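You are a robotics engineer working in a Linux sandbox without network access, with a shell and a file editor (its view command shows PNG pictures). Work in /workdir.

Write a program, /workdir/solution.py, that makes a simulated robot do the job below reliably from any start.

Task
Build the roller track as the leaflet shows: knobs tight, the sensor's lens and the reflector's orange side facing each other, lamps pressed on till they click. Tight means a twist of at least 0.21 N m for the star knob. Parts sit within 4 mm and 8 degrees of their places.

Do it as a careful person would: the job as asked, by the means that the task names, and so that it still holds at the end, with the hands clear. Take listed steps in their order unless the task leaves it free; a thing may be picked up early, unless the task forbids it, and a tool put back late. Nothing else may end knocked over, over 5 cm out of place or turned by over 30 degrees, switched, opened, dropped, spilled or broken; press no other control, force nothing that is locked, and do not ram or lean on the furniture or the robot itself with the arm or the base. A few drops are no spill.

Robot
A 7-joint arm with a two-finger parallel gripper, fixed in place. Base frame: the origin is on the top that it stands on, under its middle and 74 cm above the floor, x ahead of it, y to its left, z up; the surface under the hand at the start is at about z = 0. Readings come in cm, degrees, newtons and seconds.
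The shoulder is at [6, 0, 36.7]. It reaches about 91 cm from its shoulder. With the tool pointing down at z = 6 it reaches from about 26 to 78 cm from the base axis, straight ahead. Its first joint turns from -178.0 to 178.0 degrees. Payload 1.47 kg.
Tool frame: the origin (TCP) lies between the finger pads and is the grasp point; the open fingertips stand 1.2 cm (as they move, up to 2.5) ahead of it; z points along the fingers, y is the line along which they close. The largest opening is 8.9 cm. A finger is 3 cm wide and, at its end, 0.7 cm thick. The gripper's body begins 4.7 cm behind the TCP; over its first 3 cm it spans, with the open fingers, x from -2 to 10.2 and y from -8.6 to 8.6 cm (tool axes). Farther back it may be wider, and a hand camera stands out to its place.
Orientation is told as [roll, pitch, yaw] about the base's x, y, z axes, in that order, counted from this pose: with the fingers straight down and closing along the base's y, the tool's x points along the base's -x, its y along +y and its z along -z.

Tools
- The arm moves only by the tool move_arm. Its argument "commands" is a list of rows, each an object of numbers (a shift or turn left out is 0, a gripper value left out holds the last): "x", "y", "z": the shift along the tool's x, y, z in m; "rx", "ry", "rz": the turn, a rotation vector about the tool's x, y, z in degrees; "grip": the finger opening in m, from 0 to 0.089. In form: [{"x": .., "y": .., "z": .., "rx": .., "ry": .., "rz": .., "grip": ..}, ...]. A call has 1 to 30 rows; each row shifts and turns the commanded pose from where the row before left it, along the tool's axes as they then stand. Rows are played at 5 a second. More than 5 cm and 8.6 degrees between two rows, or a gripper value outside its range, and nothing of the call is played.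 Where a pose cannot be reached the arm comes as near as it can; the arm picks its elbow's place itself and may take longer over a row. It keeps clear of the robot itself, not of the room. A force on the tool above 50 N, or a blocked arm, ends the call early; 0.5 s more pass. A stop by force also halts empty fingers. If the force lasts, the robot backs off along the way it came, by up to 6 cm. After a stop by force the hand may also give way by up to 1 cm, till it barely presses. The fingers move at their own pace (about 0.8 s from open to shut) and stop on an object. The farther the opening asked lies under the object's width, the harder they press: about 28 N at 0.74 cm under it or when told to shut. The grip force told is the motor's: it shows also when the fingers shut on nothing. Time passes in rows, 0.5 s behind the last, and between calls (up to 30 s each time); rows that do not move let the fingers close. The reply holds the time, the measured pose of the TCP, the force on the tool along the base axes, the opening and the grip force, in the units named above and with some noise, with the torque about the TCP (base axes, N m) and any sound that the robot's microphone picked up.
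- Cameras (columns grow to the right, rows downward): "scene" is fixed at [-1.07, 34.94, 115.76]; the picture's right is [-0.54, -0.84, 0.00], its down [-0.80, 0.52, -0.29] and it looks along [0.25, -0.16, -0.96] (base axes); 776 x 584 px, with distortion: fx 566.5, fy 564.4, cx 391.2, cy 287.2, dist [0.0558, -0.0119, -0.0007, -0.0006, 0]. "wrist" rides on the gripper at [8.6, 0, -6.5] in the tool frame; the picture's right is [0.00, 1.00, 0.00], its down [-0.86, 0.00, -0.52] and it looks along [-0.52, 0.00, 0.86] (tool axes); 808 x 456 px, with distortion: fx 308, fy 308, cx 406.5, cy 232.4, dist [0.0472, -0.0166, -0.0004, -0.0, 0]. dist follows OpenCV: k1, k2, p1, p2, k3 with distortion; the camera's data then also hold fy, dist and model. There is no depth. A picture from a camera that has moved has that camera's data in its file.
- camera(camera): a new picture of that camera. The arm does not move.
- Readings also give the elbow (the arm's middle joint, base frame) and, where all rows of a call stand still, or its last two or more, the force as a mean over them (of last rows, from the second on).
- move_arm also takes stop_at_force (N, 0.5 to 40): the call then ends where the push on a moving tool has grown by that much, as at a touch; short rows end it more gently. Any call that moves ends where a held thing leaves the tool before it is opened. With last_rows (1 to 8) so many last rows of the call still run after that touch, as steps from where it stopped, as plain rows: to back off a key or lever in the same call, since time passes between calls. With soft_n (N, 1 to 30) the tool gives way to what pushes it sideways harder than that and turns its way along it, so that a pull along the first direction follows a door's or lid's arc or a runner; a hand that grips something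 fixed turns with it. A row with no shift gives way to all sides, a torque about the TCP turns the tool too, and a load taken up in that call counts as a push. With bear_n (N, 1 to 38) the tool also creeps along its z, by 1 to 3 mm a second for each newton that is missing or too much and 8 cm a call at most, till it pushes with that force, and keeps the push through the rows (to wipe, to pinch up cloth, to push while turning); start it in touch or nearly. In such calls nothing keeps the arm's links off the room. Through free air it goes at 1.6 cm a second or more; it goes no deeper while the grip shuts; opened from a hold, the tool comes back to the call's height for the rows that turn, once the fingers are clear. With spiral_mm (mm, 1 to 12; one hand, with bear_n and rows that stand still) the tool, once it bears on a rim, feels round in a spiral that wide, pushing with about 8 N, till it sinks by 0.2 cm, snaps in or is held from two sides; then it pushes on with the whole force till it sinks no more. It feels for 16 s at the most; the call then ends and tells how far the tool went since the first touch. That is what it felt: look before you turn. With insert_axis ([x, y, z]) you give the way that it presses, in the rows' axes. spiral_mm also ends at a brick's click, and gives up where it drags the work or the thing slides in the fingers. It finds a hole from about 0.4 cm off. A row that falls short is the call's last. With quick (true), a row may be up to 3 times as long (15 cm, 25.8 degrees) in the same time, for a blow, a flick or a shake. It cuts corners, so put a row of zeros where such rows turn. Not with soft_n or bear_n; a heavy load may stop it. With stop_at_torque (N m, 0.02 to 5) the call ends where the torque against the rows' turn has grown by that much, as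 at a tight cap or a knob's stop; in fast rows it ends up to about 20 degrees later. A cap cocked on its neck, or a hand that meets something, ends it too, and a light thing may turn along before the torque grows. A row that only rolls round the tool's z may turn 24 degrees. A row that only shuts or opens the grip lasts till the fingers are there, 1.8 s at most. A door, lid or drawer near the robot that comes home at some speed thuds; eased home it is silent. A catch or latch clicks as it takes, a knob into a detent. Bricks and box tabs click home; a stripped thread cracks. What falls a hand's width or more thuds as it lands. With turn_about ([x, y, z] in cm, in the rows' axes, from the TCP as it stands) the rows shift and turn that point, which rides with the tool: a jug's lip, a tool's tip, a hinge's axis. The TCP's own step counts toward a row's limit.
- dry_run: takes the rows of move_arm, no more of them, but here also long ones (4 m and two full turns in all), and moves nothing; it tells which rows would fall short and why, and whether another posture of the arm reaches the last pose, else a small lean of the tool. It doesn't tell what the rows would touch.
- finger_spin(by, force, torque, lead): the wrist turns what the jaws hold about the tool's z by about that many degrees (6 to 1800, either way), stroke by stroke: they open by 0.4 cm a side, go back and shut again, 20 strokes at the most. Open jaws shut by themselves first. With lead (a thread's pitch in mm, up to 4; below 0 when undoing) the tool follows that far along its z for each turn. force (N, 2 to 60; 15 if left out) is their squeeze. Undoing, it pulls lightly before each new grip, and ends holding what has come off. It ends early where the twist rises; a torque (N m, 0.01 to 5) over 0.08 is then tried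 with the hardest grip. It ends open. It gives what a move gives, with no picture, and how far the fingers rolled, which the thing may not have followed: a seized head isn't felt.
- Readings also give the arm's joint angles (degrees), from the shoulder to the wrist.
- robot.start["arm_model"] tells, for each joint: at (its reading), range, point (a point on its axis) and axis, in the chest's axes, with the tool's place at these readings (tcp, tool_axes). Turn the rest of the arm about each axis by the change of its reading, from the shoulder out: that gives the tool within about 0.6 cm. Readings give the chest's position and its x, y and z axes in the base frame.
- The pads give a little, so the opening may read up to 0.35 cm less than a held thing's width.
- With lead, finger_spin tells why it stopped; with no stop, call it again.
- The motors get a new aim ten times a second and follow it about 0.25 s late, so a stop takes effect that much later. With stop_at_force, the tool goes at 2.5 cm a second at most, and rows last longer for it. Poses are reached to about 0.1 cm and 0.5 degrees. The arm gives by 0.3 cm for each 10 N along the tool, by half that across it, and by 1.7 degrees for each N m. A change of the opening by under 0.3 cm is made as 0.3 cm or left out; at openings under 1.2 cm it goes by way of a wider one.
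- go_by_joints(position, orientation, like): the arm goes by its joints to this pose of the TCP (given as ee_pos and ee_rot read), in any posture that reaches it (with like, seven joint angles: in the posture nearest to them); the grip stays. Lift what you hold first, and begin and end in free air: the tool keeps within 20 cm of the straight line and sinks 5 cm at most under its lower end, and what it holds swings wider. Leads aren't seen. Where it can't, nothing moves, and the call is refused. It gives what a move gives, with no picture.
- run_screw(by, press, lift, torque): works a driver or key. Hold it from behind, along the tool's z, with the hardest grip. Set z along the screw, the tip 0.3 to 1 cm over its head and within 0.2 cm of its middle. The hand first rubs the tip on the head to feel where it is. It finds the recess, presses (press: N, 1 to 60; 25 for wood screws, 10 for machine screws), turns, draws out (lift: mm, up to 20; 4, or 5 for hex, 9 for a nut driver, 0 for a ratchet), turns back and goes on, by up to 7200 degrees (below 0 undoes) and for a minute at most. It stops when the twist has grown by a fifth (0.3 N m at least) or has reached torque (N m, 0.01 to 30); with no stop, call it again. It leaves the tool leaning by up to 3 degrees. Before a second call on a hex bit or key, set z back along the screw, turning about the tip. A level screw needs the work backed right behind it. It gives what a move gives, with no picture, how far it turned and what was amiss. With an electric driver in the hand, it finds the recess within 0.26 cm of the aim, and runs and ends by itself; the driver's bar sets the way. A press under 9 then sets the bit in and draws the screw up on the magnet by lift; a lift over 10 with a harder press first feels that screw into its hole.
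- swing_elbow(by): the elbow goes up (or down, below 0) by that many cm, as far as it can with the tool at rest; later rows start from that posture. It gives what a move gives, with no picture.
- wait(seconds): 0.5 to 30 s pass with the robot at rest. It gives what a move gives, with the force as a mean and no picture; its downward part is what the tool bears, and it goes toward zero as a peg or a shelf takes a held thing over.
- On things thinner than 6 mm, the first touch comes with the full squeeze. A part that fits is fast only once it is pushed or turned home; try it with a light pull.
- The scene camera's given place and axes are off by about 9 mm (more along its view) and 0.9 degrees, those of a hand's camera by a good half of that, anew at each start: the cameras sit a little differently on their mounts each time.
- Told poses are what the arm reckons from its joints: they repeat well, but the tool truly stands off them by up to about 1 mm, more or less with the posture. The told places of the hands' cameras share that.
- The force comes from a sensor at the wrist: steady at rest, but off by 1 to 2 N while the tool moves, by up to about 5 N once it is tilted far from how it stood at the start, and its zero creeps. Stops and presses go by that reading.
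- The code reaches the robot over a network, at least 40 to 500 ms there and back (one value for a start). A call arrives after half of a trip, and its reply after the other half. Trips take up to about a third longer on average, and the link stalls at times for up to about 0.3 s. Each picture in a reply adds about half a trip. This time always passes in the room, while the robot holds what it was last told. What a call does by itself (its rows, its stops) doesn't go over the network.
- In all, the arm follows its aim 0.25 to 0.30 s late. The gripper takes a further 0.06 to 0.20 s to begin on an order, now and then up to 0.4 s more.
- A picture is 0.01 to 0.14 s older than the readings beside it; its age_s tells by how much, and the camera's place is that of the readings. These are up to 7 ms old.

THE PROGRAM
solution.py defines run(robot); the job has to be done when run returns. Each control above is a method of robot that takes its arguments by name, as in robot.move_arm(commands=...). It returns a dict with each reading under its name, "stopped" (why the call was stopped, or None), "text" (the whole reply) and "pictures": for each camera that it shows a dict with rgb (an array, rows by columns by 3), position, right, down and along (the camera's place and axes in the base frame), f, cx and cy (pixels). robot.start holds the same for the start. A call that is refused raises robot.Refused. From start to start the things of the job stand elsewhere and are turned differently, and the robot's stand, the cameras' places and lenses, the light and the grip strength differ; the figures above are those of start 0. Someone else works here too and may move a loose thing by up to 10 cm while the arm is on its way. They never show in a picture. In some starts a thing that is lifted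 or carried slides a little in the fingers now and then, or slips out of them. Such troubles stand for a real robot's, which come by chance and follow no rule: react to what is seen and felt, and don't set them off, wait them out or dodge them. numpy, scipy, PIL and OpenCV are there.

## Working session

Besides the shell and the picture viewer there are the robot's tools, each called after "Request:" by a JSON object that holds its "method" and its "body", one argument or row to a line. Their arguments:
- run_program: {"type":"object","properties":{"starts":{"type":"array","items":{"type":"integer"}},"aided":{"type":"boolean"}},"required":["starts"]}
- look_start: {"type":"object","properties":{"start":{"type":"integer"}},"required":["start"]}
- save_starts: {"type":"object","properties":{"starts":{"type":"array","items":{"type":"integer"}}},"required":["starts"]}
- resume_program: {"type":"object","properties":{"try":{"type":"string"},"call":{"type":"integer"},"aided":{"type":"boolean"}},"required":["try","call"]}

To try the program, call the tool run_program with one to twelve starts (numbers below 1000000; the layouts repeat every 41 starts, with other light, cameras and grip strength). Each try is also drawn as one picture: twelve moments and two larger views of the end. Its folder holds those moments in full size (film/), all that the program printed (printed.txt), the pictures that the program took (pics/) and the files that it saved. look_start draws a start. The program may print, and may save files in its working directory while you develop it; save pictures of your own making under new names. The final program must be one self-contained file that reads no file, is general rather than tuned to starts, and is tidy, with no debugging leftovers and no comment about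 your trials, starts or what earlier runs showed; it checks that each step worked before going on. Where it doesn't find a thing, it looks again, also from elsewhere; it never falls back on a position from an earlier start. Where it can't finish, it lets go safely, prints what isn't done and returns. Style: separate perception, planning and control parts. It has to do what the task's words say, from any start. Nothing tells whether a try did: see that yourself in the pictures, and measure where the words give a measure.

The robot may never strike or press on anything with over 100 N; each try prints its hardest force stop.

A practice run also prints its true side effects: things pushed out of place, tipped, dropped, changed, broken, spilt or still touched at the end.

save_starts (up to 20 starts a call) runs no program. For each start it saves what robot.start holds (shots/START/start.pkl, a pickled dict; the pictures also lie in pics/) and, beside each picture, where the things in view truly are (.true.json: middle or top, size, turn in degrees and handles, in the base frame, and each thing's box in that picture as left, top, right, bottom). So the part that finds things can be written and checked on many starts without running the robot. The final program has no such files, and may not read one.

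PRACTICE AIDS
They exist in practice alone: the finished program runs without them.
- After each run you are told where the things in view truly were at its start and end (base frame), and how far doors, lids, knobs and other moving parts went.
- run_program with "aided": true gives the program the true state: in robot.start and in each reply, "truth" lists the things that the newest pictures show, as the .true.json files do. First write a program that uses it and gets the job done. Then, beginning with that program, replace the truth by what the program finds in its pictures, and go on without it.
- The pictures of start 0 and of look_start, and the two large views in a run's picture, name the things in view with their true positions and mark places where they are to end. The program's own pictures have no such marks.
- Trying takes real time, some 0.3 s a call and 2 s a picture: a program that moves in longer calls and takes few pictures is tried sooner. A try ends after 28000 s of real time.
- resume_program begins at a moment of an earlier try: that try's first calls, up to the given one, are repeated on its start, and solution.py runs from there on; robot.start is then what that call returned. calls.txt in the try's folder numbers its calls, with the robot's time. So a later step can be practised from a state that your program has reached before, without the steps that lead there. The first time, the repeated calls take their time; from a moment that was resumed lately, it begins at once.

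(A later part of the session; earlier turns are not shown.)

```bash
cd /workdir && sed -n 68,152p src/e_finding.py; cat src/k_arm.py src/a_head.py; cat hooks.py probes/fault.py
```

```text
        hidden = view.depth is not None and not view.reaches(point)[0]
        return length(point - view.eye) * (2.0 if hidden else 1)
    return sorted((view for view in views if view.shows(view.project(point), 10)), key=merit)[:count]


FLAT = stiffness_of((3, 3, 0.02), (0.05, 0.05, 15))


def find_leaflet(frame, views):
    """The leaflet stands beyond the lamp's side: it is where the warm paper ends at its borders."""
    border = [(y, z) for y in (-1, 1) for z in np.linspace(-0.9, 0.9, 12)]
    border = np.array(border + [(y, z) for z, y in border])
    sheet = pose(LEAFLET.centre[0], LEAFLET.axes[0])
    places = np.array([frame @ flat_pose(x, y, yaw)
                       for x in range(13, 31) for y in range(-12, 13) for yaw in range(-24, 25, 3)])
    views, score = nearest_views(views[::-1], apply(frame, (29, 0, 13)), 6), 0.0
    for sign in (1, -1):
        probes = apply(sheet, np.c_[np.zeros(len(border)), border * (LEAFLET.half[0, 1:] - 0.9 * sign)])
        points = places[:, None, :3, 3] + probes @ np.swapaxes(places[:, :3, :3], 1, 2)
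        for view in views:
            pixels = view.project(points)
            score = score + sign * ((view.likeness(PAPER, pixels) - 0.5) * view.shows(pixels)).sum(1)
    return fit(LEAFLET[:1], places[np.argmax(score)], views, FRAME.at(frame), FLAT, (8, 5, 3), gap=8.0)[0]


def find_holder(shape, half_x, half_y, wood, plot, views, others, telltale=None):
    """The pose of the rack or the board, from the evidence of wood; what stands on its plate tells the way round."""
    place = plot.best_matches(wood, bar_template(half_x, half_y, 2.5), half_x + 8, 1, 1)[0][1]
    views = nearest_views(views, place[:3, 3], 4)
    place = max((fit(shape, place @ turned(2, turn), views, others, FLAT, (12, 8, 5, 3, 2), gap=6.0) for turn in (0, 180)),
                key=lambda found: found[1])[0]
    ways = [fit(shape, place @ flat_pose(shift, 0, turn), views, others, FLAT, (6, 4, 3, 2), gap=6.0)
            for turn in (0, 180) for shift in (0, -2.1, 2.1, -4.2, 4.2)]

    def merit(way, score):
        score += fit(shape[1:], way, views, others, FLAT / 0.1 ** 2, (3, 2), gap=3.0)[1]
        return score + (agreement(telltale, np.array(rack_places(telltale, way)), views)[1].max() / 2 if telltale else 0)

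    return max(ways, key=lambda way: merit(*way))[0]


def agreement(kind, places, views, thinning=1):
    """For each pose of a part: how much its paints speak for it, and the share of them that is seen."""
    gain, total = np.zeros(len(places)), np.full(len(places), 1e-6)
    turns = np.swapaxes(places[:, :3, :3], 1, 2)
    for paint in np.unique(kind.paints):
        cue = {WHITE: BRIGHT, METAL: SHINY}.get(paint, paint)
        if cue in kind.cues or (cue < METAL and not kind.bar):
            chosen = np.nonzero(kind.paints == paint)[0][::thinning]
            points, normals = places[:, None, :3, 3] + kind.points[chosen] @ turns, kind.normals[chosen] @ turns
            for view in views:
                frontal = dot(normals, unit(view.eye - points))
                near_side = np.nonzero(frontal > 0)
                if len(near_side[0]):
                    weight, like = view.testimony(points[near_side], cue)
                    if cue == BRIGHT:
                        shaded = 0.6 * view.likeness(WHITE, view.project(points[near_side]))
                        like = np.where(normals[near_side][:, 2] > 0.7, 0.3 + 1.2 * like, shaded)
                    weight = weight * frontal[near_side]
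                    gain += np.bincount(near_side[0], weight * (like - 0.45), len(places))
                    total += np.bincount(near_side[0], weight, len(places))
    return gain, gain / total + 0.45


def clues(kind, plot, views, known):
    """Spots where the paints suggest a part of this kind, as flat poses, the likeliest first."""
    heights = kind.bar[2] if kind.bar else (1.4, 2.8, 7.5, 8.8) if kind.round else (1.0, 2.4, 6.4, 7.6)
    ranked = []
    for cue in kind.cues:
        found, kept = [], []
        for height in heights:
            free = known.distance(plot.points(height), 3.0)
            needs_support = height > 3 and kind.round and not kind.bar
            evidence = plot.evidence(views, cue, height) * (free > 0.4) * (free < (3 if needs_support else np.inf))
            if kind.bar:
                matches = plot.best_matches(evidence - (free < -0.05), bar_template(*kind.bar[:2], 0.6), kind.bar[1] + 1.5,
                                            kind.count + 8, (2.5, 1.3 * kind.bar[1]))
            else:
                spots = ndimage.gaussian_filter(evidence, 1.8) - 0.8 * ndimage.gaussian_filter(evidence, 5)
                peaks = np.argwhere((spots == ndimage.maximum_filter(spots, 5)) & (spots > 0.05))
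                matches = [(2 * spots[i, j], plot.centre @ pose(plot.cells[i, j])) for i, j in peaks]
            found += [(strength, shifted(place, height * Z)) for strength, place in matches if strength > 0.12]
        for _, place in sorted(found, key=lambda clue: -clue[0])[:60]:
            if all(apart(place, other)[0] > 1.8 for other in kept):
                kept.append(place)


# ======================================================================================
# Control: the arm, its fingers and its camera
# ======================================================================================

class Setback(Exception):
    """Something did not go as planned; the job looks again at a spot or the parts in doubt, and goes on from there."""

    def __init__(self, what, doubtful=(), spot=None):
        super().__init__(what)
        self.doubtful, self.spot = list(doubtful), doubtful[0].middle() if doubtful else spot


class Arm:
    def __init__(self, robot):
        self.robot = robot
        self.camera = Camera()
        self.latched = False
        self.take(robot.start)
        self.seat = inverse(self.tool) @ View(self.picture(), self.camera).told

    def take(self, reply, aim=None):
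        """Keeps a reply's readings. Rows count from the commanded pose, which aim keeps track of."""
        self.reply = reply
        self.tool = pose(reply['ee_pos'], Rotation.from_euler('xyz', reply['ee_rot'], degrees=True).as_matrix() @ DOWN)
        self.joints = np.array(reply['joint angles'], float)
        self.force = np.array(reply['wrist_force'], float)
        self.opening = reply['width']
        self.stopped = reply['stopped']
        for sound in re.findall('snap|click|pop', ' '.join(re.findall(r'heard:.*', reply['text']))):
            self.latched = sound != 'pop'
        far, turn = (np.inf, np.inf) if aim is None or self.stopped else apart(aim, self.tool)
        self.aim = nudged(aim, 0.4 * difference(aim, self.tool)) if far < 0.3 and turn < 1.2 else self.tool

    def rows(self, poses):
        rows = []
        for before, after in zip([self.aim] + poses, poses):
            step = inverse(before) @ after
            values = np.r_[step[:3, 3] / 100, Rotation.from_matrix(step[:3, :3]).as_rotvec(degrees=True)]
            rows.append(dict(zip(('x', 'y', 'z', 'rx', 'ry', 'rz'), values.tolist())))
        return rows

    def follow(self, path, pace=4.5, **options):
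        """Moves straight from pose to pose, pace cm a row at most; tells whether it arrived."""
        poses = []
        for before, after in zip([self.aim] + path, path):
            poses += between(before, after, pace, 8.0)
        for first in range(0, len(poses), 30):
            batch = poses[first:first + 30]
            far, turn = apart(self.aim, batch[0])
            if far > 4.95 or turn > 8.5:
                return False
            self.take(self.robot.move_arm(commands=self.rows(batch), **options), batch[-1])
            if self.stopped:
                return False
        far, turn = apart(self.tool, path[-1])
        return far < 0.5 and turn < 2.5

    def jump(self, tool, joints):
        """Goes by the joints to a pose; tells whether it arrived."""
        angles = Rotation.from_matrix(tool[:3, :3] @ DOWN).as_euler('xyz', degrees=True)
        try:
            self.take(self.robot.go_by_joints(position=tool[:3, 3].tolist(), orientation=angles.tolist(),
                                              like=joints.tolist()), tool)
        except self.robot.Refused:
            return False
        return not self.stopped and apart(self.tool, tool)[0] < 1.0

    def grip(self, opening):
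        self.take(self.robot.move_arm(commands=[{'grip': float(np.clip(opening, 0, WIDE)) / 100}]), self.aim)

    def picture(self):
        return self.robot.camera(camera='wrist')['pictures']['wrist']

    def look(self):
        view = View(self.picture(), self.camera, opening=self.opening)
        view.tool = view.told @ inverse(self.seat)
        return view

    def feel(self, spiral):
        """Bears down lightly and feels round for the way in."""
        down = (-self.aim[2, :3]).tolist()
        self.take(self.robot.move_arm(commands=[{}, {}], bear_n=10, spiral_mm=spiral, insert_axis=down))

    def push(self, force):
        """Pushes along the fingers with a force, giving way to the sides."""
        self.take(self.robot.move_arm(commands=[{}] * 10, bear_n=force, soft_n=3))

    def screw(self, by, torque, lead):
        """Turns what the fingers hold; tells whether the torque was reached."""
        self.take(self.robot.finger_spin(by=by, force=20, torque=torque, lead=lead))
        return 'rose to the torque' in self.reply['text']
"""Builds the roller track that the leaflet shows.

Parts of this file: geometry and the shapes of the kit; perception (pictures to poses);
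planning (grips, views and free paths); control (the arm); the job itself.
Lengths are in cm. A pose is a 4 x 4 matrix in the robot's base frame.
"""
import collections
import contextlib
import functools
import itertools
import re

import cv2
import numpy as np
from scipy import ndimage
from scipy.sparse.csgraph import dijkstra
from scipy.spatial.transform import Rotation
"""dev logging: exec'd after the sources. Writes log.txt and state/*.pkl in the cwd."""
import os,pickle,time as _time,traceback as _tb
class _L: f=None;t=0;calls=0;pics=0;w=None;truth=None
def log(*a):
    if _L.f is None: _L.f=open('log.txt','w');os.makedirs('state',exist_ok=True)
    print(f'{_L.t:6.0f} #{_L.calls:<4}',*[np.round(x,2) if isinstance(x,(float,np.floating,np.ndarray)) else x for x in a],file=_L.f,flush=True)
def loc(p):
    return apply(inverse(_L.w.scene.frame),p) if _L.w and _L.w.scene else p
class Proxy:
    def __init__(s,r): s.r=r;s.start=r.start;s.Refused=r.Refused
    def __getattr__(s,n):
        def f(**k):
            try: rep=getattr(s.r,n)(**k)
            except s.r.Refused as e: log('   REFUSED',n,str(e)[:60],_L.w and _L.w.arm.joints.round(),np.round(k.get('like',0)),np.round(k.get('position',0)));raise
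            _L.calls+=1;_L.t=rep.get('t',_L.t)
            if n=='camera': _L.truth=rep.get('truth')
            if 'ee_pos' in rep:
                tx=rep['text'];h=re.findall(r'heard[^|\n]*',tx)
                if rep['stopped'] or h or n=='finger_spin' or 'bear_n' in k:
                    log('     ',n,{a:b for a,b in k.items() if a not in('commands','like','position','orientation','insert_axis')},loc(np.array(rep['ee_pos'])),'w',rep['width'],'F',rep['wrist_force'],str(rep['stopped'])[:90],h,re.findall(r'fingers rolled[^|]*\| strokes[^|]*',tx), tx[-200:].replace('\n',' ') if 'bear_n' in k else '')
            return rep
        return f
def _wrap(cls,name,before=None,after=None):
    o=getattr(cls,name)
    def f(self,*a,**k):
        if before: before(self,*a,**k)
        t=_time.process_time();r=o(self,*a,**k)
        if after: after(self,r,_time.process_time()-t,*a,**k)
        return r
    setattr(cls,name,f)
def dumpstate(tag,view=None):
    w=_L.w;sc=w.scene
    d=dict(tag=tag,call=_L.calls,mount=w.arm.camera.mount,grey=w.arm.camera.grey,seat=w.arm.seat,joints=w.arm.joints,opening=w.arm.opening,truth=_L.truth,fixed=[STEPS.index(s) for s in w.fixed])
    if view: d['view']=dict(told=view.told,tool=view.tool,opening=view.opening,focal=view.focal,middle=view.middle,bend=view.bend)
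    if sc: d.update(frame=sc.frame,furniture=sc.furniture.fields(),backdrop=sc.backdrop.fields(),rack=sc.rack,parts=[(p.kind.name,p.pose,p.score,p.step and STEPS.index(p.step)) for p in sc.parts],
        held=sc.parts.index(w.held) if w.held in sc.parts else None,grip=w.grip and tuple(w.grip),failures=w.planner.failures)
    pickle.dump(d,open(f'state/{_L.calls:04d}_{tag}.pkl','wb'))
def _lean(T): return int(round(angle_between(T[:3,2],-Z)))
def _mv(m): return 'None' if not m else f'SHOVE top={m.on_top} {m.part.kind.name} at {np.round(loc(m.part.middle()),1)} by {np.round(m.place[:3,3]-m.part.pose[:3,3],1)} lean {_lean(m.pick.tool)} cost {m.pick.cost:.1f}' if isinstance(m,Shove) else f"{m.part.kind.name} at {np.round(loc(m.part.middle()),1)} -> {m.step.name if m.step else np.round(loc(m.drop.place[:3,3]),0)} lean {_lean(m.pick.tool) if m.pick else '-'},{_lean(m.drop.tool)} cost {m.grip.cost:.1f},{m.pick.cost if m.pick else 0:.1f},{m.drop.cost:.1f} op {m.pick.opening if m.pick else 0:.1f},{m.drop.opening:.1f} ways {len(m.pick.loaded) if m.pick else 0}"
def _terr(kind,P):
    c=[np.array(t['centre']) for t in (_L.truth or []) if kind.name.split()[-1] in t['name']] if isinstance(_L.truth,list) else []
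    d=min((apply(P,kind.middle)-x for x in c),key=np.linalg.norm,default=None)
    return '' if d is None or np.linalg.norm(d)>3 else f'err {np.round(d,2)}'
_wrap(Worker,'__init__',after=lambda s,r,t,*a:setattr(_L,'w',s))
_wrap(Arm,'look',after=lambda s,r,t:dumpstate('look',r))
_wrap(Job,'advance',before=lambda s,st:(log('ADVANCE',st.name),dumpstate('advance')))
_wrap(Job,'recover',before=lambda s,e:(log('SETBACK',str(e),[(p.kind.name,np.round(loc(p.middle()),1)) for p in e.doubtful]),dumpstate('setback')))
_wrap(Job,'survey',before=lambda s:log('SURVEY'))
_wrap(Worker,'look_again',before=lambda s,parts,spot,*a,**k:log(' look_again',[p.kind.name for p in parts],loc(spot)))
_wrap(Worker,'approach',before=lambda s,m:log(' MOVE',_mv(m)))
_wrap(Worker,'grasp',after=lambda s,r,t,m:log('  grasped w',s.arm.opening))
_wrap(Worker,'set_down',before=lambda s:log(' set_down'))
_wrap(Worker,'lower',after=lambda s,r,t,tool:log('  lowered, above',r))
_wrap(Planner,'next_move',after=lambda s,r,t,st:(t>5 or not r) and log(' planned',bool(r),'cpu',t))
_wrap(Scene,'search',before=lambda s,*a,**k:setattr(s,'_old',list(s.parts)),after=lambda s,r,t,v,*a,**k:log('  search',len(v),'views cpu',t,[(p.kind.name,np.round(loc(p.middle()),1).tolist(),round(float(p.pose[2,2]),2),round(float(p.score),2))+(() if p.front_known else ('front?',)) for p in s.parts if p not in s._old],'MISSING' if any(map(s.missing,KINDS)) else '',[k.name for k in KINDS if s.missing(k)]))
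_wrap(Scene,'displaced',after=lambda s,r,t,v:r and log('  DISPLACED',[p.step.name for p in r]))
def _rf(s,r,t,p,v):
    if sys._getframe(2).f_code.co_name in('approach','leave','grasp') or r[1]<.3: log('  refit',sys._getframe(2).f_code.co_name,p.kind.name,'score',r[1],'moved',np.array(apart(p.pose@pose(p.kind.middle),r[0]@pose(p.kind.middle))),_terr(p.kind,r[0]))
_wrap(Scene,'refitted',after=_rf)
def _hp(s,r,t,p,g,v):
    d=difference(pose(),inverse(r[0])@g.tool);pt=apply(inverse(r[0]),g.point)-apply(inverse(g.tool),g.point)
    log('  held score',r[1],'shift',pt,'turn',np.degrees(d[3:]),_terr(p.kind,v.tool@inverse(r[0])))
_wrap(Scene,'held_pose',after=_hp)
_wrap(Scene,'frame_in',after=lambda s,r,t,v,sp,*a:log('  frame',apply(r@inverse(s.frame),sp)-sp,np.degrees(difference(s.frame,r)[3:])))
_run=run
def run(robot):
    np.set_printoptions(precision=2,suppress=True,linewidth=250)
    log('start')
    try: _run(Proxy(robot))
    except Exception: log(_tb.format_exc());raise
    log('END frame',_L.w.scene.frame[:3,3],heading(_L.w.scene.frame[:3,0]))

_START=int(os.getcwd().rsplit('start',1)[1]) if 'start' in os.getcwd() else -1
# (kind, which carry of that kind into the track, share of the way)
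_F=list({8:[(STEEL_ROLLER,3,0.85)],10:[(KNOB,1,0.8)],11:[(BRAKE_ROLLER,1,0.5)],13:[(RAIL,1,0.6)],14:[(RED_LAMP,0,0.9)],15:[(SENSOR,0,0.5)],
    17:[(GREEN_LAMP,0,0.4)],18:[(REFLECTOR,0,0.85)]}.get(_START,[]))
_CAP=2700
_C=collections.Counter();_dl=Worker.deliver
def _deliver(s,move):
    kind=move.part.kind
    for f in list(_F):
        if move.step and f[0] is kind and _C[kind]==f[1]:
            _F.remove(f);room=Room(s.scene.obstacles(s.held));load=apply(inverse(s.grip.tool),kind.points[::3])
            way=room.route(s.arm.joints,move.drop.loaded_joints,s.arm.opening,load)
            if way:
                line=np.concatenate([np.linspace(a,b,30) for a,b in zip([s.arm.joints]+way,way)]);d=np.r_[0,np.cumsum(length(np.diff(limbs(line)[2],axis=0)))]
                with contextlib.suppress(Setback): s.travel(line[np.searchsorted(d,f[2]*d[-1])])
            log('  FAULT injected',kind.name,loc(s.arm.tool[:3,3]))
            s.arm.grip(s.grip.width+2);s.arm.robot.wait(seconds=1);s.arm.grip(0);s.check_hold()
    _C[kind]+=bool(move.step)
    return _dl(s,move)
Worker.deliver=_deliver
_adv=Job.advance
def _advance(s,st):
    if _L.t>_CAP: log('CAP');s.surveys=99;return
    return _adv(s,st)
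Job.advance=_advance
```

```bash
cd /workdir && cat src/g_kinematics.py; cat v/t16.py; cat v/bench.py; cat v/lg.sh v/all.sh
```

```text
# ======================================================================================
# Planning: the arm's postures
# ======================================================================================

SHOULDER = np.array([6.0, 0.0, 36.7])
UPPER_ARM, FOREARM, HAND = np.array([[5.25, 0, 29.3], [-7.75, 0, 34.25], [-7.6, 0, 24.68]])
JOINT_RANGE = np.array([[-175, 175], [-116, 118], [-175, 175], [-3, 175], [-175, 175], [-95, 178], [-175, 175]])
FLANGE = np.diag([-1.0, -1.0, 1.0])
DOWN = np.diag([-1.0, 1.0, -1.0])
HAND_BALLS = np.array([[0, 0, 0, 3], [0, -3.5, -7, 3.5], [0, 3.5, -7, 3.5], [0, 0, -13, 5], [0, 0, -19, 4],
                       [0, 0, -25, 4], [9, 0, -8.3, 2.6]])


def limbs(joints):
    """Elbow, wrist, TCP, and the axes of the forearm and of the tool, for joint angles."""
    q = np.moveaxis(joints, -1, 0)
    upper = spin(2, q[0]) @ spin(1, q[1]) @ spin(2, q[2])
    fore = upper @ spin(1, q[3])
    hand = fore @ spin(2, q[4]) @ spin(1, q[5])
    elbow = SHOULDER + upper @ UPPER_ARM
    wrist = elbow + fore @ FOREARM
    return elbow, wrist, wrist + hand @ HAND, fore, hand @ spin(2, q[6]) @ FLANGE


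def tool_at(joints):
    _, _, tcp, _, axes = limbs(joints)
    return pose(tcp, axes)


def postures(tool):
    """All joint angles that reach a pose, in steps of the last joint."""
    last = np.arange(-174.0, 175.0, 2.0)
    hand = tool[:3, :3] @ FLANGE @ spin(2, -last)
    span = tool[:3, 3] - hand @ HAND - SHOULDER
    line = unit(span)
    upper_length, fore_length = length(UPPER_ARM), length(FOREARM)
    cosine = ((span ** 2).sum(1) - upper_length ** 2 - fore_length ** 2) / (2 * upper_length * fore_length)
    bend = np.degrees(np.arccos(np.clip(cosine, -1, 1)) + np.arctan2(*UPPER_ARM[::2]) - np.arctan2(*FOREARM[::2]))
    flat = UPPER_ARM + spin(1, bend) @ FOREARM
    lean = np.degrees(np.arctan2(flat[:, 0], flat[:, 2]))
    along = (line * hand[:, :, 1]).sum(1)
    across = hand[:, :, 1] - along[:, None] * line
    share = -along / (np.tan(np.radians(bend - lean)) * length(across) + 1e-9)
    valid = (np.abs(cosine) < 0.985) & (np.abs(share) <= 1)
    last, hand, line, bend, lean, across, share = (a[valid] for a in (last, hand, line, bend, lean, unit(across), share))
    found = []
    for side in (1, -1):
        out = share[:, None] * across + side * np.sqrt(1 - share ** 2)[:, None] * np.cross(line, across)
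        upper = np.stack([out, np.cross(line, out), line], 2) @ spin(1, -lean)
        wrist = np.swapaxes(upper @ spin(1, bend), 1, 2) @ hand
        for flip in (1, -1):
            angles = np.degrees([np.arctan2(flip * upper[:, 1, 2], flip * upper[:, 0, 2]),
                                 flip * np.arccos(np.clip(upper[:, 2, 2], -1, 1)),
                                 np.arctan2(flip * upper[:, 2, 1], -flip * upper[:, 2, 0]),
                                 np.arctan2(-wrist[:, 0, 1], wrist[:, 1, 1]),
                                 np.arctan2(-wrist[:, 2, 0], wrist[:, 2, 2])])
            found.append(np.c_[angles[:3].T, bend, angles[3:].T, last])
    found = np.concatenate(found)
    return found[joint_room(found).min(1) > 3]


def to_segment(points, a, b):
    along = np.clip(((points - a) * (b - a)).sum(-1) / ((b - a) ** 2).sum(-1), 0, 1)
    return length(points - a - along[..., None] * (b - a))


def carried(joints, points):
    """Where points given in the tool's axes are, in each posture."""
    _, _, tcp, _, axes = limbs(joints)
    return tcp[..., None, :] + points @ np.swapaxes(axes, -1, -2)


def trunk_gap(joints, points=HAND_BALLS[:, :3], radii=HAND_BALLS[:, 3]):
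    """How far balls that ride on the tool stay from the arm's column, shoulder and upper arm."""
    ends = (SHOULDER * (1, 1, 0), SHOULDER + 7.5 * spin(2, joints[..., 0])[..., None, :, 1], limbs(joints)[0][..., None, :])
    centres = carried(joints, points)
    return np.min([(to_segment(centres, SHOULDER, end) - radii).min(-1) for end in ends], 0) - 5.4


def joint_room(joints):
    return np.minimum(joints - JOINT_RANGE[:, 0], JOINT_RANGE[:, 1] - joints)


def possible(joints):
    elbow, wrist = limbs(joints)[:2]
    from_mast = to_segment(np.array(MAST), elbow[..., :2], wrist[..., :2])
    return (joint_room(joints).min(-1) > 2.5) & (trunk_gap(joints) > 1.8) & (from_mast > 14.5)


def offsets(a, b):
    """The small steps from TCPs and axes a to those of b; a radian counts as 20 cm."""
    turn = b[1] @ np.swapaxes(a[1], -1, -2)
    return np.concatenate([b[0] - a[0], 10 * (turn[..., (2, 0, 1), (1, 2, 0)] - turn[..., (1, 2, 0), (2, 0, 1)])], -1)


def slopes_at(joints):
    """How the tool moves for a degree of each joint."""
    here, beside = (limbs(joints[..., None, :] + step)[2::2] for step in (0.0, 0.1 * np.eye(7)))
    return np.swapaxes(offsets(here, beside), -1, -2) * 10


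def nimbleness(joints):
    """How freely postures let the tool move in every way: about 0.3 as a rule, 0 where the arm is singular."""
    return np.degrees(np.linalg.svd(slopes_at(joints), compute_uv=False)[..., -1]) / 20


def strain(joints):
    """How awkward postures are: elbow aside or behind, limbs twisted, joints near their limits, hand near the trunk."""
    elbow, wrist = limbs(joints)[:2]
    line = unit(wrist - SHOULDER)
    aside = unit(np.cross(Z, line))
    swing = np.degrees(np.arctan2(((elbow - SHOULDER) * aside).sum(-1),
                                  ((elbow - SHOULDER) * np.cross(line, aside)).sum(-1)))
    return ((swing / 25) ** 2 + (np.clip(25 - joint_room(joints), 0, None) ** 2).sum(-1) / 200
            + (joints[..., 2] / 90) ** 2 + (joints[..., 4] / 110) ** 2 + np.clip(-elbow[..., 0] / 8, 0, None) ** 2
            + np.clip(2.5 - trunk_gap(joints) / 2.5, 0, None) ** 2 + np.clip(np.abs(joints[..., 2]) / 6 - 18, 0, None) ** 2)


def posture(tool, near=None):
    """The easiest posture for a pose (close to near, if given) and its strain; None if there is none."""
    options = postures(tool)
    options = options[possible(options)]
    if not len(options):
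        return None, np.inf
    effort = strain(options)
    best = np.argmin(effort + (0 if near is None else ((options - near) ** 2).sum(1) / 60 ** 2))
    return options[best], effort[best]


def easy_postures(tool, near=None):
    """A few unlike postures for a pose with their strains, the easiest first; a wrist twisted unlike near's counts."""
    options = postures(tool)
    options = options[possible(options)]
    efforts, found = strain(options) + (0 if near is None else ((options[:, 4] - near[4]) / 43) ** 2), []
    while len(options) and len(found) < 3:
        found.append((options[efforts.argmin()], efforts.min()))
        unlike = np.abs(options - found[-1][0]).max(1) > 35
        options, efforts = options[unlike], efforts[unlike]
    return found


def slide(joints, path):
    """The postures that the arm passes when rows lead it along poses; None if it would fall short."""
    passed = [joints]
    for before, after in zip([tool_at(joints)] + path, path):
        for tool in between(before, after, 1.5, 5.0):
            for _ in range(4):
                slopes, miss = slopes_at(joints), offsets(limbs(joints)[2::2], (tool[:3, 3], tool[:3, :3]))
                joints = joints + slopes.T @ np.linalg.solve(slopes @ slopes.T + 1e-4 * np.eye(6), miss)
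                if length(miss) < 0.2:
                    break
            else:
                return None
            passed.append(joints)
    passed = np.array(passed)
    return passed if possible(passed[1:]).all() else None


def pointing(yaw, tilt=0.0, roll=0.0):
    """Tool axes with the camera on the side of yaw; tilt swings the fingers toward that side."""
    return spin(2, yaw + 180) @ spin(1, tilt) @ spin(0, roll) @ DOWN
from dev import *
for run in sorted(os.listdir('runs'))[int(sys.argv[1])::2]:
    if int(run[:3])<31 or not os.path.exists(f'runs/{run}/log.txt'): continue
    for l in open(f'runs/{run}/log.txt'):
        m=re.search(r'ADVANCE (.*)',l)
        if m: step=next(s for s in STEPS if s.name==m[1])
        m=re.search(r'lowered, above (.*)',l)
        if m: ab=m[1]
        m=re.search(r'#(\d+) +refit leave guide rail',l)
        if m and step.kind is RAIL:
            c=int(m[1]);v=loadviews(run,c,c)[0];d,sc=loadstate(run,c,'look');G=sc.frame@step.place
            p=min(sc.loose(RAIL),key=lambda p:length(p.pose[:3,3]-G[:3,3]))
            if length(p.pose[:3,3]-G[:3,3])>2: continue
            p.pose=G;sc.register(v,p.middle(),p.solid());sc.prepare([v]);P,s=sc.refitted(p,v)
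            Q,s2=judged(RAIL,P,[v],sc.solid(p),stiffness_of((.5,.5,.6),(3,3,3)),(8,5,3,2,2))
            t=min((np.array(t['centre']) for t in v.truth if 'rail' in t['name']),key=lambda x:length(x-p.middle()))
            H=[(0,y,0) for y in (-13.5,13.5)];f=lambda A:(apply(inverse(G)@A,H)-H).ravel()
            print(run,c,step.name[:4],ab,'true',t-p.middle(),f'{s:.2f}',f(P),f'{s2:.2f}',f(Q),flush=True)
from dev import *
import dev,glob
def events():
    out=[]
    for run in sorted(os.listdir('runs')):
        f=f'runs/{run}/log.txt'
        if int(run[:3])<27 or not os.path.exists(f) or not glob.glob(f'runs/{run}/state/*_look.pkl'): continue
        L=open(f).read().split('\n');stock=True;seen=[]
        for i,l in enumerate(L):
            if 'ADVANCE' in l or 'SETBACK' in l: stock=False
            if 'SURVEY' in l: stock=True
            m=re.search(r"#(\d+) +look_again (\[.*?\]) \[(.*?)\]",l)
            if m:
                nx=next((x for x in L[i+1:] if re.search('search|ADVANCE|SETBACK|END|DISPLACED|look_again|SURVEY',x)),None)
                if not nx or not re.search(r'#(\d+)',nx): continue
                kinds=eval(m[2]);spot=np.array(m[3].split(),float)
                if any(k==kinds and length(s-spot)<1 for k,s in seen): continue
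                seen.append((kinds,spot))
                out.append((run,int(m[1]),int(re.search(r'#(\d+)',nx)[1]),kinds,spot,stock,L[i-1][13:60]))
    return out
def setup(ev):
    run,c0,c1,kinds,spot,stock,why=ev
    vs=loadviews(run,c0+1,c1)
    if len(vs)<2: return None
    d,sc=loadstate(run,vs[0].call,'look');spot=apply(sc.frame,spot);parts=[]
    for p in sc.parts: p.verified=not stock
    for v in vs: sc.register(v,spot)
    for k in kinds:
        c=[p for p in sc.parts if p.kind.name==k and p.step is None and p not in parts and (length(p.middle()-spot)<.2 or parts)]
        parts.append(min(c,key=lambda p:length(p.middle()-spot)) if c else Part(KN[k],pose(spot+15*Z),0))
    truth={}
    for v in vs:
        for t in v.truth or []: truth[(t['name'],tuple(np.round(t['centre'])))]=t
    return sc,vs,spot,parts,[(t['name'],np.array(t['centre'])) for t in truth.values()]
def terr(kind,P,truth):
    return min((length(apply(P,kind.middle)-c) for n,c in truth if kind.name.split()[-1] in n and (' ' not in kind.name or kind.name.split()[0] in n or kind in(RAIL,KNOB,END_STOP))),default=-1)
if __name__=='__main__':
    evs=events();k,n=int(sys.argv[1]),int(sys.argv[2]);pat=sys.argv[3] if len(sys.argv)>3 else ''
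    evs=[e for e in evs if e[3] and not e[5] and re.search(pat,f'{e[0]}#{e[1]} {e[3]}')]
    G=Scene.search.__globals__;nov=G['novelty']
    for ev in evs[k::n]:
        s=setup(ev)
        if not s: continue
        sc,vs,spot,parts,truth=s;old=list(sc.parts);t=time.time();logs=[]
        def nv(kind,place,views,known):
            r=nov(kind,place,views,known);logs.append(f"{sys._getframe(1).f_locals['score']:.2f}/{r:.2f}/e{terr(kind,place,truth):.1f}");return r
        G['novelty']=nv
        ok=sc.find_anew(parts,vs,spot);t=time.time()-t
        dis=[p.step.name for p in sc.displaced(vs)] if ok else ''
        print(f'{ev[0]}#{ev[1]}',ev[3],len(vs),f'{t:.0f}s',ok,[(p.kind.name,apply(inverse(sc.frame),p.middle()).round(1).tolist(),round(float(p.pose[2,2]),2),round(float(p.score),2),f'ERR {terr(p.kind,p.pose,truth):.1f}') for p in sc.parts if p not in old],'DISPL' if dis else '',dis or '','\n      ',' '.join(logs),flush=True)
# usage: lg.sh run_start [from-pattern] ; compact log
f=/workdir/runs/$1/log.txt
awk -v p="${2:-start}" '$0~p{f=1} f' $f | grep -v "held score\|  frame \|stop_at_force': 7" | sed 's/stopped in row/row/; s/the force on the tool changed by as much as was asked; the commanded[a-z ]*//' | cut -c1-${W:-200}
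cd /workdir; S=$1; shift; L=${@:-$(seq 0 29)}; A=""; B=""; i=0; for n in $L; do if [ $((i%2)) = 0 ]; then A="$A $n"; else B="$B $n"; fi; i=$((i+1)); done
./py $S $A > v/o1 2>&1 & ./py $S $B > v/o2 2>&1; wait; cat v/o1 v/o2
```

```bash
cd /workdir && nproc; grep -h "no room" runs/03*/log.txt | cut -c1-330 | head; grep -c REFUSED runs/03[1-4]*/log.txt; W=220 bash v/lg.sh 034_start13 "FAULT" | head -90
```

```text
2
  1246 #446        finger_spin {'by': 1080, 'force': 20, 'torque': 0.3, 'lead': 1.25} [-10.01  15.2   11.96] w 2.96 F [0.3, -0.8, 0.6] the arm has no room for the strokes [] [] 
  1248 #447        finger_spin {'by': 1080, 'force': 20, 'torque': 0.3, 'lead': 1.25} [-10.01  15.2   11.96] w 2.96 F [0.6, -0.5, -0.3] the wrist has no room to roll [] [] 
  1250 #448        finger_spin {'by': 1080, 'force': 20, 'torque': 0.3, 'lead': 1.25} [-10.01  15.2   11.96] w 2.96 F [0.6, -0.8, -0.6] the wrist has no room to roll [] [] 
runs/031_start1/log.txt:0
runs/031_start12/log.txt:0
runs/031_start28/log.txt:12
runs/031_start4/log.txt:4
runs/031_start6/log.txt:7
runs/032_start19/log.txt:0
runs/032_start2/log.txt:3
runs/032_start22/log.txt:1
runs/032_start7/log.txt:0
runs/033_start16/log.txt:1
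runs/033_start19/log.txt:22
runs/033_start21/log.txt:0
runs/033_start23/log.txt:2
runs/033_start24/log.txt:0
runs/033_start26/log.txt:2
runs/033_start27/log.txt:0
runs/033_start5/log.txt:6
runs/034_start10/log.txt:17
runs/034_start11/log.txt:9
runs/034_start13/log.txt:8
runs/034_start14/log.txt:16
runs/034_start15/log.txt:8
runs/034_start17/log.txt:16
runs/034_start18/log.txt:9
runs/034_start8/log.txt:0
   605 #302    FAULT injected guide rail [  6.47 -11.25  31.81]
   607 #303        move_arm {} [  6.48 -11.24  31.8 ] w 2.28 F [-0.6, -0.2, 0.1] None ['heard: thud'] [] 
   610 #305  SETBACK the guide rail slipped out of the fingers []
   611 #306   look_again ['guide rail'] [  6.48 -11.24   2.  ]
   628 #317    search 4 views cpu 19.94 [('guide rail', [31.6, -17.3, 6.9], -0.85, 0.68)]  []
   628 #317    DISPLACED ['end stop']
   628 #317    search 4 views cpu 5.78 [] MISSING ['end stop']
   628 #317    search 4 views cpu 17.4 [] MISSING ['end stop']
   628 #317  ADVANCE end stop
   628 #317   MOVE SHOVE top=False guide rail at [ 31.6 -17.3   6.9] by [-0.5  3.   0. ] lean 44 cost 4.9
   664 #321    refit approach guide rail score 0.0 moved [0.11 0.84] 
   664 #321  SETBACK the guide rail is not where it was [('guide rail', array([ 31.6, -17.3,   6.9]))]
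   664 #321   look_again ['guide rail'] [ 31.57 -17.31   6.94]
   679 #331    search 3 views cpu 6.81 [('guide rail', [16.2, -18.9, 8.4], 0.04, 0.48), ('end stop', [-0.1, -18.7, 6.5], 1.0, 0.55)]  []
   679 #331    search 3 views cpu 7.39 [('guide rail', [10.2, -19.0, 8.8], -0.71, 0.8), ('end stop', [1.7, -15.0, 2.3], -0.5, 0.69)]  []
   679 #331  ADVANCE end stop
   679 #331   MOVE guide rail at [ 10.2 -19.    8.8] -> [ 12. -28.   2.] lean 46,46 cost 4.3,9.5,10.4 op 2.1,1.4 ways 2
   702 #336    refit approach guide rail score 0.87 moved [0.26 0.47] err [-0.27 -0.12  0.31]
   708 #338    grasped w 0.28
   729 #349    lowered, above 0.13
   734 #352    refit leave guide rail score 0.1 moved [0.1  0.99] err [0.27 1.25 0.87]
   734 #352  SETBACK the guide rail does not sit as it should [('guide rail', array([ 12. , -27.1,   2.1]))]
   734 #352   look_again ['guide rail'] [ 12.04 -27.09   2.07]
   753 #365    search 5 views cpu 2.23 [('guide rail', [11.8, -28.4, 1.2], 1.0, 0.94)]  []
   753 #365  ADVANCE end stop
   753 #365   MOVE guide rail at [ 11.8 -28.4   1.2] -> [ 15. -31.   0.] lean 0,0 cost 0.3,0.4,0.6 op 2.1,2.1 ways 2
   792 #371    refit approach guide rail score 0.94 moved [0.03 0.11] err [ 0.01 -0.02 -0.01]
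   798 #373    grasped w 0.28
   813 #382    lowered, above 0.05
   819 #385    refit leave guide rail score 0.94 moved [0.04 0.16] err [-0.01 -0.03 -0.  ]
   819 #385  ADVANCE end stop
   819 #385   MOVE guide rail at [ 15.  -30.    1.2] -> [ 15. -31.   0.] lean 0,0 cost 0.3,0.4,0.4 op 2.1,2.1 ways 2
   851 #388    refit approach guide rail score 0.94 moved [0.02 0.06] err [ 0.   -0.04  0.  ]
   858 #390    grasped w 0.28
   872 #399    lowered, above 0.01
   878 #402    refit leave guide rail score 0.95 moved [0.07 0.16] err [ 0.05  0.02 -0.01]
   878 #402  ADVANCE end stop
   878 #402   MOVE guide rail at [ 14.9 -30.    1.2] -> [ 15. -31.   0.] lean 0,0 cost 0.3,0.4,0.4 op 2.1,2.1 ways 2
   910 #405    refit approach guide rail score 0.95 moved [0.01 0.07] err [ 0.04  0.02 -0.01]
   917 #407    grasped w 0.28
   932 #416    lowered, above 0.03
   937 #419    refit leave guide rail score 0.92 moved [0.07 0.19] err [ 0.05 -0.01 -0.  ]
   937 #419  ADVANCE end stop
   937 #419   MOVE guide rail at [ 15.  -30.1   1.2] -> [ 15. -31.   0.] lean 0,0 cost 0.3,0.4,0.4 op 2.1,2.1 ways 2
   969 #422    refit approach guide rail score 0.89 moved [0.01 0.08] err [ 0.05 -0.   -0.  ]
   976 #424    grasped w 0.28
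   991 #433    lowered, above 0.03
   996 #436    refit leave guide rail score 0.94 moved [0.03 0.15] err [ 0.03  0.02 -0.  ]
   996 #436  ADVANCE end stop
   996 #436   MOVE guide rail at [ 15.  -30.    1.2] -> [ 15. -31.   0.] lean 0,0 cost 0.3,0.4,0.4 op 2.1,2.1 ways 2
  1029 #439    refit approach guide rail score 0.95 moved [0.01 0.03] err [0.04 0.02 0.  ]
  1035 #441    grasped w 0.28
  1050 #450    lowered, above 0.03
  1056 #453    refit leave guide rail score 0.95 moved [0.03 0.16] err [-0.01  0.04 -0.  ]
  1056 #453  ADVANCE end stop
  1056 #453   MOVE guide rail at [ 15.  -30.    1.2] -> [ 15. -31.   0.] lean 0,0 cost 0.3,0.4,0.4 op 2.1,2.1 ways 2
  1088 #456    refit approach guide rail score 0.94 moved [0.01 0.05] err [-0.01  0.04  0.  ]
  1095 #458    grasped w 0.28
  1110 #467    lowered, above 0.05
  1116 #470    refit leave guide rail score 0.89 moved [0.18 0.2 ] err [-0.05  0.05 -0.01]
  1116 #470  ADVANCE end stop
  1116 #470   MOVE guide rail at [ 14.8 -30.    1.2] -> [ 15. -31.   0.] lean 0,0 cost 0.3,0.4,0.4 op 2.1,2.1 ways 2
  1148 #473    refit approach guide rail score 0.88 moved [0.01 0.08] err [-0.05  0.05 -0.  ]
  1155 #475    grasped w 0.28
  1170 #484    lowered, above 0.05
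  1175 #487    refit leave guide rail score 0.95 moved [0.06 0.21] err [ 0.07  0.03 -0.  ]
  1175 #487  ADVANCE end stop
  1175 #487   MOVE guide rail at [ 14.9 -30.    1.2] -> [ 15. -31.   0.] lean 0,0 cost 0.3,0.4,0.4 op 2.1,2.1 ways 2
  1208 #490    refit approach guide rail score 0.94 moved [0.03 0.1 ] err [0.04 0.03 0.  ]
  1214 #492    grasped w 0.28
  1229 #501    lowered, above 0.03
  1235 #504    refit leave guide rail score 0.95 moved [0.15 0.11] err [-0.01  0.01 -0.01]
  1235 #504  ADVANCE end stop
  1235 #504   MOVE guide rail at [ 14.9 -30.    1.2] -> [ 15. -31.   0.] lean 0,0 cost 0.3,0.4,0.4 op 2.1,2.1 ways 2
  1267 #507    refit approach guide rail score 0.93 moved [0.01 0.09] err [-0.01  0.   -0.01]
  1273 #509    grasped w 0.28
  1288 #518    lowered, above 0.02
  1294 #521    refit leave guide rail score 0.94 moved [0.08 0.18] err [ 0.05 -0.02 -0.  ]
  1294 #521  ADVANCE end stop
  1294 #521   MOVE guide rail at [ 14.9 -30.    1.2] -> [ 15. -31.   0.] lean 0,0 cost 0.3,0.4,0.4 op 2.1,2.1 ways 2
  1326 #524    refit approach guide rail score 0.95 moved [0.01 0.06] err [ 0.04 -0.01  0.  ]
  1333 #526    grasped w 0.28
  1348 #535    lowered, above 0.05
  1353 #538    refit leave guide rail score 0.93 moved [0.14 0.28] err [-0.02  0.02 -0.  ]
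  1353 #538  ADVANCE end stop
  1353 #538   MOVE guide rail at [ 14.9 -30.    1.2] -> [ 15. -31.   0.] lean 0,0 cost 0.3,0.4,0.4 op 2.1,2.1 ways 2
  1386 #541    refit approach guide rail score 0.9 moved [0.03 0.06] err [-0.03  0.05 -0.  ]
  1392 #543    grasped w 0.28
  1407 #552    lowered, above 0.03
  1413 #555    refit leave guide rail score 0.95 moved [0.06 0.25] err [-0.03  0.01 -0.  ]
```

```bash
cd /workdir && f=$(grep -l "no room" runs/03*/log.txt); echo $f; grep -n -B12 -A22 "no room for the strokes" $f | grep -v "held score\|  frame " | cut -c1-260; grep -h REFUSED runs/034*/log.txt runs/033*/log.txt | cut -c14-200 | awk '{$1=$1};1' | cut -c1-170 | sort | uniq -c | sort -rn | head -50
```

```text
runs/034_start18/log.txt
222-  1123 #427   MOVE star knob at [-33.  -51.5   1.9] -> star knob 3 lean 0,0 cost 0.3,0.0,0.4 op 4.8,4.8 ways 2
223-  1126 #430    refit approach star knob score 0.66 moved [0.01 0.08] err [-0.04  0.   -0.07]
224-  1132 #432    grasped w 2.92
231-  1151 #444        move_arm {'stop_at_force': 7} [-10.05  15.16  12.28] w 2.92 F [-0.6, 2.7, -1.4] stopped in row 7: the force on the tool changed by as much as was asked; the commanded pos [] [] 
232-  1151 #444    lowered, above 0.8
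233-  1213 #445        finger_spin {'by': 1080, 'force': 20, 'torque': 0.3, 'lead': 1.25} [-9.99 15.21 11.97] w 4.44 F [0.4, -0.1, -0.2] None [] [] 
234:  1246 #446        finger_spin {'by': 1080, 'force': 20, 'torque': 0.3, 'lead': 1.25} [-10.01  15.2   11.96] w 2.96 F [0.3, -0.8, 0.6] the arm has no room for the strokes [] [] 
235-  1248 #447        finger_spin {'by': 1080, 'force': 20, 'torque': 0.3, 'lead': 1.25} [-10.01  15.2   11.96] w 2.96 F [0.6, -0.5, -0.3] the wrist has no room to roll [] [] 
236-  1250 #448        finger_spin {'by': 1080, 'force': 20, 'torque': 0.3, 'lead': 1.25} [-10.01  15.2   11.96] w 2.96 F [0.6, -0.8, -0.6] the wrist has no room to roll [] [] 
237-  1252 #451    refit leave star knob score 0.24 moved [0.22 0.18] err [ 0.22  0.07 -0.36]
238-  1252 #451  SETBACK the star knob does not sit as it should [('star knob', array([-9.8, 15.3,  8.4]))]
239-  1252 #451   look_again ['star knob'] [-9.8  15.29  8.44]
240-  1296 #462  SETBACK the camera did not get to where it can see []
241-  1296 #462  ADVANCE star knob 3
242-  1296 #462   MOVE star knob at [-9.8 15.3  8.4] -> star knob 3 lean 0,0 cost 0.3,0.4,0.4 op 4.8,4.8 ways 2
243-  1300 #465    refit approach star knob score 0.34 moved [0.29 0.06] 
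244-  1300 #465  SETBACK the star knob is not where it was [('star knob', array([-9.8, 15.3,  8.4]))]
245-  1300 #465   look_again ['star knob'] [-9.8  15.29  8.44]
246-  1310 #474    search 4 views cpu 0.51 [('star knob', [-10.0, 15.2, 8.6], 1.0, 0.64)]  []
247-  1310 #474  ADVANCE star knob 3
248-  1310 #474   MOVE star knob at [-10.   15.2   8.6] -> star knob 3 lean 1,1 cost 0.3,0.4,0.4 op 4.8,4.8 ways 2
249-  1314 #477    refit approach star knob score 0.48 moved [0.03 0.12] 
250-  1321 #479    grasped w 2.96
251-  1322 #480        move_arm {'stop_at_force': 7} [-10.04  15.24  11.77] w 2.96 F [0.8, -0.8, 0.2] stopped in row 3: the force on the tool changed by as much as was asked; the commanded pos [] [] 
252-  1322 #480    lowered, above 0.03
253-  1386 #481        finger_spin {'by': 1080, 'force': 20, 'torque': 0.3, 'lead': 1.25} [-10.03  15.22  11.49] w 4.44 F [0.2, -0.3, -0.3] None [] [] 
254-  1408 #482        finger_spin {'by': 1080, 'force': 20, 'torque': 0.3, 'lead': 1.25} [-10.01  15.23  11.49] w 4.44 F [0.8, -0.4, -0.6] the twist at the wrist rose to the torque asked for [] [] 
255-  1413 #485    refit leave star knob score 0.41 moved [0.04 0.05] err [0.   0.02 0.04]
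256-  1413 #485  ADVANCE star knob 4
      4 REFUSED go_by_joints it found no way there; nothing moved [ 36. 23. 38. 173. 63. -57. 2.] [ 38. 39. 43. 172. 76. -77. 18.] [28. 14. 15.]
      4 REFUSED go_by_joints it found no way there; nothing moved [ -72. -16. -7. 145. -126. -63. 60.] [ -75. -28. -27. 159. -145. -68. 52.] [ 20. -12. 34.]
      4 REFUSED go_by_joints it found no way there; nothing moved [ -71. -15. -8. 144. -126. -63. 60.] [ -75. -28. -27. 159. -145. -68. 52.] [ 20. -12. 34.]
      3 REFUSED go_by_joints it found no way there; nothing moved [-36. -9. 45. 166. -21. -14. 16.] [-33. -11. 55. 172. -40. -22. 32.] [36. 20. 17.]
      3 REFUSED go_by_joints it found no way there; nothing moved [ 15. -19. -59. 134. -130. -71. 42.] [ -1. -32. -32. 158. -149. -70. 56.] [21. 8. 35.]
      3 REFUSED go_by_joints it found no way there; nothing moved [ -74. -15. -5. 145. -125. -64. 60.] [ -75. -28. -27. 159. -145. -68. 52.] [ 20. -12. 34.]
      3 REFUSED go_by_joints it found no way there; nothing moved [ -73. -16. -5. 145. -126. -63. 60.] [ -75. -28. -27. 159. -145. -68. 52.] [ 20. -12. 34.]
      3 REFUSED go_by_joints it found no way there; nothing moved [ -17. -16. -57. 135. -128. -68. 39.] [ -34. -28. -30. 160. -145. -67. 52.] [24. -0. 34.]
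      2 REFUSED go_by_joints it found no way there; nothing moved [-52. -8. 42. 159. -20. -8. 15.] [-33. -11. 55. 172. -40. -22. 32.] [36. 20. 17.]
      2 REFUSED go_by_joints it found no way there; nothing moved [ 11. -16. -60. 132. -133. -71. 43.] [ -1. -32. -32. 158. -149. -70. 56.] [21. 8. 35.]
      2 REFUSED go_by_joints it found no way there; nothing moved [ -73. -8. -50. 159. -144. -74. 23.] [ -66. -9. -58. 160. -146. -73. 24.] [ 16. -13. 31.]
      2 REFUSED go_by_joints it found no way there; nothing moved [ -23. -36. -34. 156. -149. -67. 66.] [ -31. -29. -33. 160. -147. -66. 54.] [24. -0. 34.]
      2 REFUSED go_by_joints it found no way there; nothing moved [ -23. -36. -34. 155. -149. -68. 66.] [ -31. -29. -33. 160. -147. -66. 54.] [24. -0. 34.]
      2 REFUSED go_by_joints it found no way there; nothing moved [ -19. -14. -59. 134. -131. -67. 41.] [ -34. -28. -30. 160. -145. -67. 52.] [24. -0. 34.]
      1 REFUSED go_by_joints it found no way there; nothing moved [124. 46. -22. 165. 110. -30. 24.] [105. 58. -27. 167. 92. -38. 32.] [37. -1. 19.]
      1 REFUSED go_by_joints it found no way there; nothing moved [-80. -7. 46. 161. 21. 23. 41.] [ -50. -24. 39. 172. 130. 2. -104.] [ 28. -16. 17.]
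      1 REFUSED go_by_joints it found no way there; nothing moved [-63. -13. -55. 146. -95. -7. -13.] [ -74. -15. -78. 148. -112. -10. -15.] [-22. -31. 25.]
      1 REFUSED go_by_joints it found no way there; nothing moved [-62. -14. -55. 147. -88. -7. -17.] [ -72. -15. -80. 149. -111. -10. -14.] [-21. -32. 24.]
      1 REFUSED go_by_joints it found no way there; nothing moved [-56. -11. -29. 144. -72. -4. -17.] [ -67. -9. -58. 160. -146. -73. 24.] [ 16. -13. 31.]
      1 REFUSED go_by_joints it found no way there; nothing moved [-53. -11. -31. 144. -71. -4. -18.] [ -66. -9. -58. 160. -146. -73. 24.] [ 16. -13. 31.]
      1 REFUSED go_by_joints it found no way there; nothing moved [-53. -11. -30. 145. -71. -4. -16.] [ -65. -9. -59. 159. -147. -73. 24.] [ 16. -13. 31.]
      1 REFUSED go_by_joints it found no way there; nothing moved [-52. 15. 9. 167. -47. -23. -31.] [-99. 52. 25. 172. -41. -51. -59.] [ 34. -13. 9.]
      1 REFUSED go_by_joints it found no way there; nothing moved [-52. -11. -33. 144. -75. -4. -15.] [ -66. -9. -58. 160. -146. -73. 24.] [ 16. -13. 31.]
      1 REFUSED go_by_joints it found no way there; nothing moved [-42. -19. 16. 164. 79. 9. -40.] [ -50. -24. 39. 172. 130. 2. -104.] [ 28. -16. 17.]
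      1 REFUSED go_by_joints it found no way there; nothing moved [-32. 1. 34. 157. 115. -38. -72.] [ -21. -20. 49. 167. 137. 5. -114.] [35. 4. 16.]
      1 REFUSED go_by_joints it found no way there; nothing moved [-31. -19. -34. 157. -75. -9. -20.] [ -66. -9. -58. 160. -146. -73. 24.] [ 16. -13. 31.]
      1 REFUSED go_by_joints it found no way there; nothing moved [-30. -20. -36. 157. -77. -8. -18.] [ -66. -9. -58. 160. -146. -73. 24.] [ 16. -13. 31.]
      1 REFUSED go_by_joints it found no way there; nothing moved [-30. -20. -35. 157. -72. -8. -22.] [ -67. -9. -58. 160. -146. -73. 24.] [ 16. -13. 31.]
      1 REFUSED go_by_joints it found no way there; nothing moved [-29. -24. 1. 155. 102. -2. -79.] [ -50. -24. 39. 172. 130. 2. -104.] [ 28. -16. 17.]
      1 REFUSED go_by_joints it found no way there; nothing moved [-27. -20. -37. 157. -74. -8. -20.] [ -65. -9. -59. 159. -147. -73. 24.] [ 16. -13. 31.]
      1 REFUSED go_by_joints it found no way there; nothing moved [ 86. -11. -52. 158. 52. -4. -37.] [ 83. 42. -4. 167. 96. -46. 34.] [31. 1. 14.]
      1 REFUSED go_by_joints it found no way there; nothing moved [ 85. 31. -4. 166. 106. -53. 26.] [ 82. 43. 9. 167. 94. -57. 36.] [29. 8. 13.]
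      1 REFUSED go_by_joints it found no way there; nothing moved [ 80. 54. -20. 157. 108. -52. 33.] [ 82. 43. 9. 167. 94. -57. 36.] [29. 8. 13.]
      1 REFUSED go_by_joints it found no way there; nothing moved [ 74. 17. -23. 162. 35. -9. -9.] [ 95. 43. -1. 167. 96. -48. 36.] [29. 8. 13.]
      1 REFUSED go_by_joints it found no way there; nothing moved [ 70. 23. -10. 165. 80. -35. 13.] [ 83. 42. -4. 167. 96. -46. 34.] [31. 1. 14.]
      1 REFUSED go_by_joints it found no way there; nothing moved [ 7. -33. -16. 157. -107. -38. 22.] [ -1. -32. -32. 158. -149. -70. 56.] [21. 8. 35.]
      1 REFUSED go_by_joints it found no way there; nothing moved [ 7. -27. -26. 161. -71. -10. -0.] [ -31. -29. -33. 160. -147. -66. 54.] [24. -0. 34.]
      1 REFUSED go_by_joints it found no way there; nothing moved [ 7. -25. -48. 145. -142. -69. 50.] [ -1. -32. -32. 158. -149. -70. 56.] [21. 8. 35.]
      1 REFUSED go_by_joints it found no way there; nothing moved [ 64. 30. -61. 159. 67. 0. -37.] [ 72. 48. -22. 165. 105. -29. 28.] [ 28. -14. 13.]
      1 REFUSED go_by_joints it found no way there; nothing moved [ 50. 20. 23. 163. 78. -56. 0.] [ 39. 38. 42. 172. 76. -76. 18.] [28. 14. 15.]
      1 REFUSED go_by_joints it found no way there; nothing moved [ 5. -26. -24. 160. -75. -11. 3.] [ -31. -29. -33. 160. -147. -66. 54.] [24. -0. 34.]
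      1 REFUSED go_by_joints it found no way there; nothing moved [ 5. -26. -24. 160. -72. -11. 0.] [ -31. -29. -33. 160. -147. -66. 54.] [24. -0. 34.]
      1 REFUSED go_by_joints it found no way there; nothing moved [ 47. 36. -14. 160. 84. -49. 18.] [ 64. 45. -10. 166. 93. -43. 36.] [31. -9. 13.]
      1 REFUSED go_by_joints it found no way there; nothing moved [ 46. 25. 20. 162. 85. -66. 6.] [ 82. 43. 9. 167. 94. -57. 36.] [29. 8. 13.]
      1 REFUSED go_by_joints it found no way there; nothing moved [ 46. -20. 1. 165. 134. -15. -107.] [ -3. -20. 48. 168. 134. 5. -110.] [33. 12. 16.]
      1 REFUSED go_by_joints it found no way there; nothing moved [ 45. 25. 20. 162. 85. -66. 6.] [ 95. 43. -1. 167. 96. -48. 36.] [29. 8. 13.]
      1 REFUSED go_by_joints it found no way there; nothing moved [ 4. -26. -24. 160. -74. -12. 2.] [ -31. -29. -33. 160. -147. -66. 54.] [24. -0. 34.]
      1 REFUSED go_by_joints it found no way there; nothing moved [ 4. -26. -23. 160. -74. -12. 3.] [ -31. -29. -33. 160. -147. -66. 54.] [24. -0. 34.]
      1 REFUSED go_by_joints it found no way there; nothing moved [ 38. -21. -67. 135. -136. -67. 48.] [ 15. -32. -36. 158. -150. -67. 58.] [19. 11. 34.]
      1 REFUSED go_by_joints it found no way there; nothing moved [ 37. -13. 17. 169. 122. -11. -80.] [ -3. -20. 48. 168. 134. 5. -110.] [33. 12. 16.]
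```

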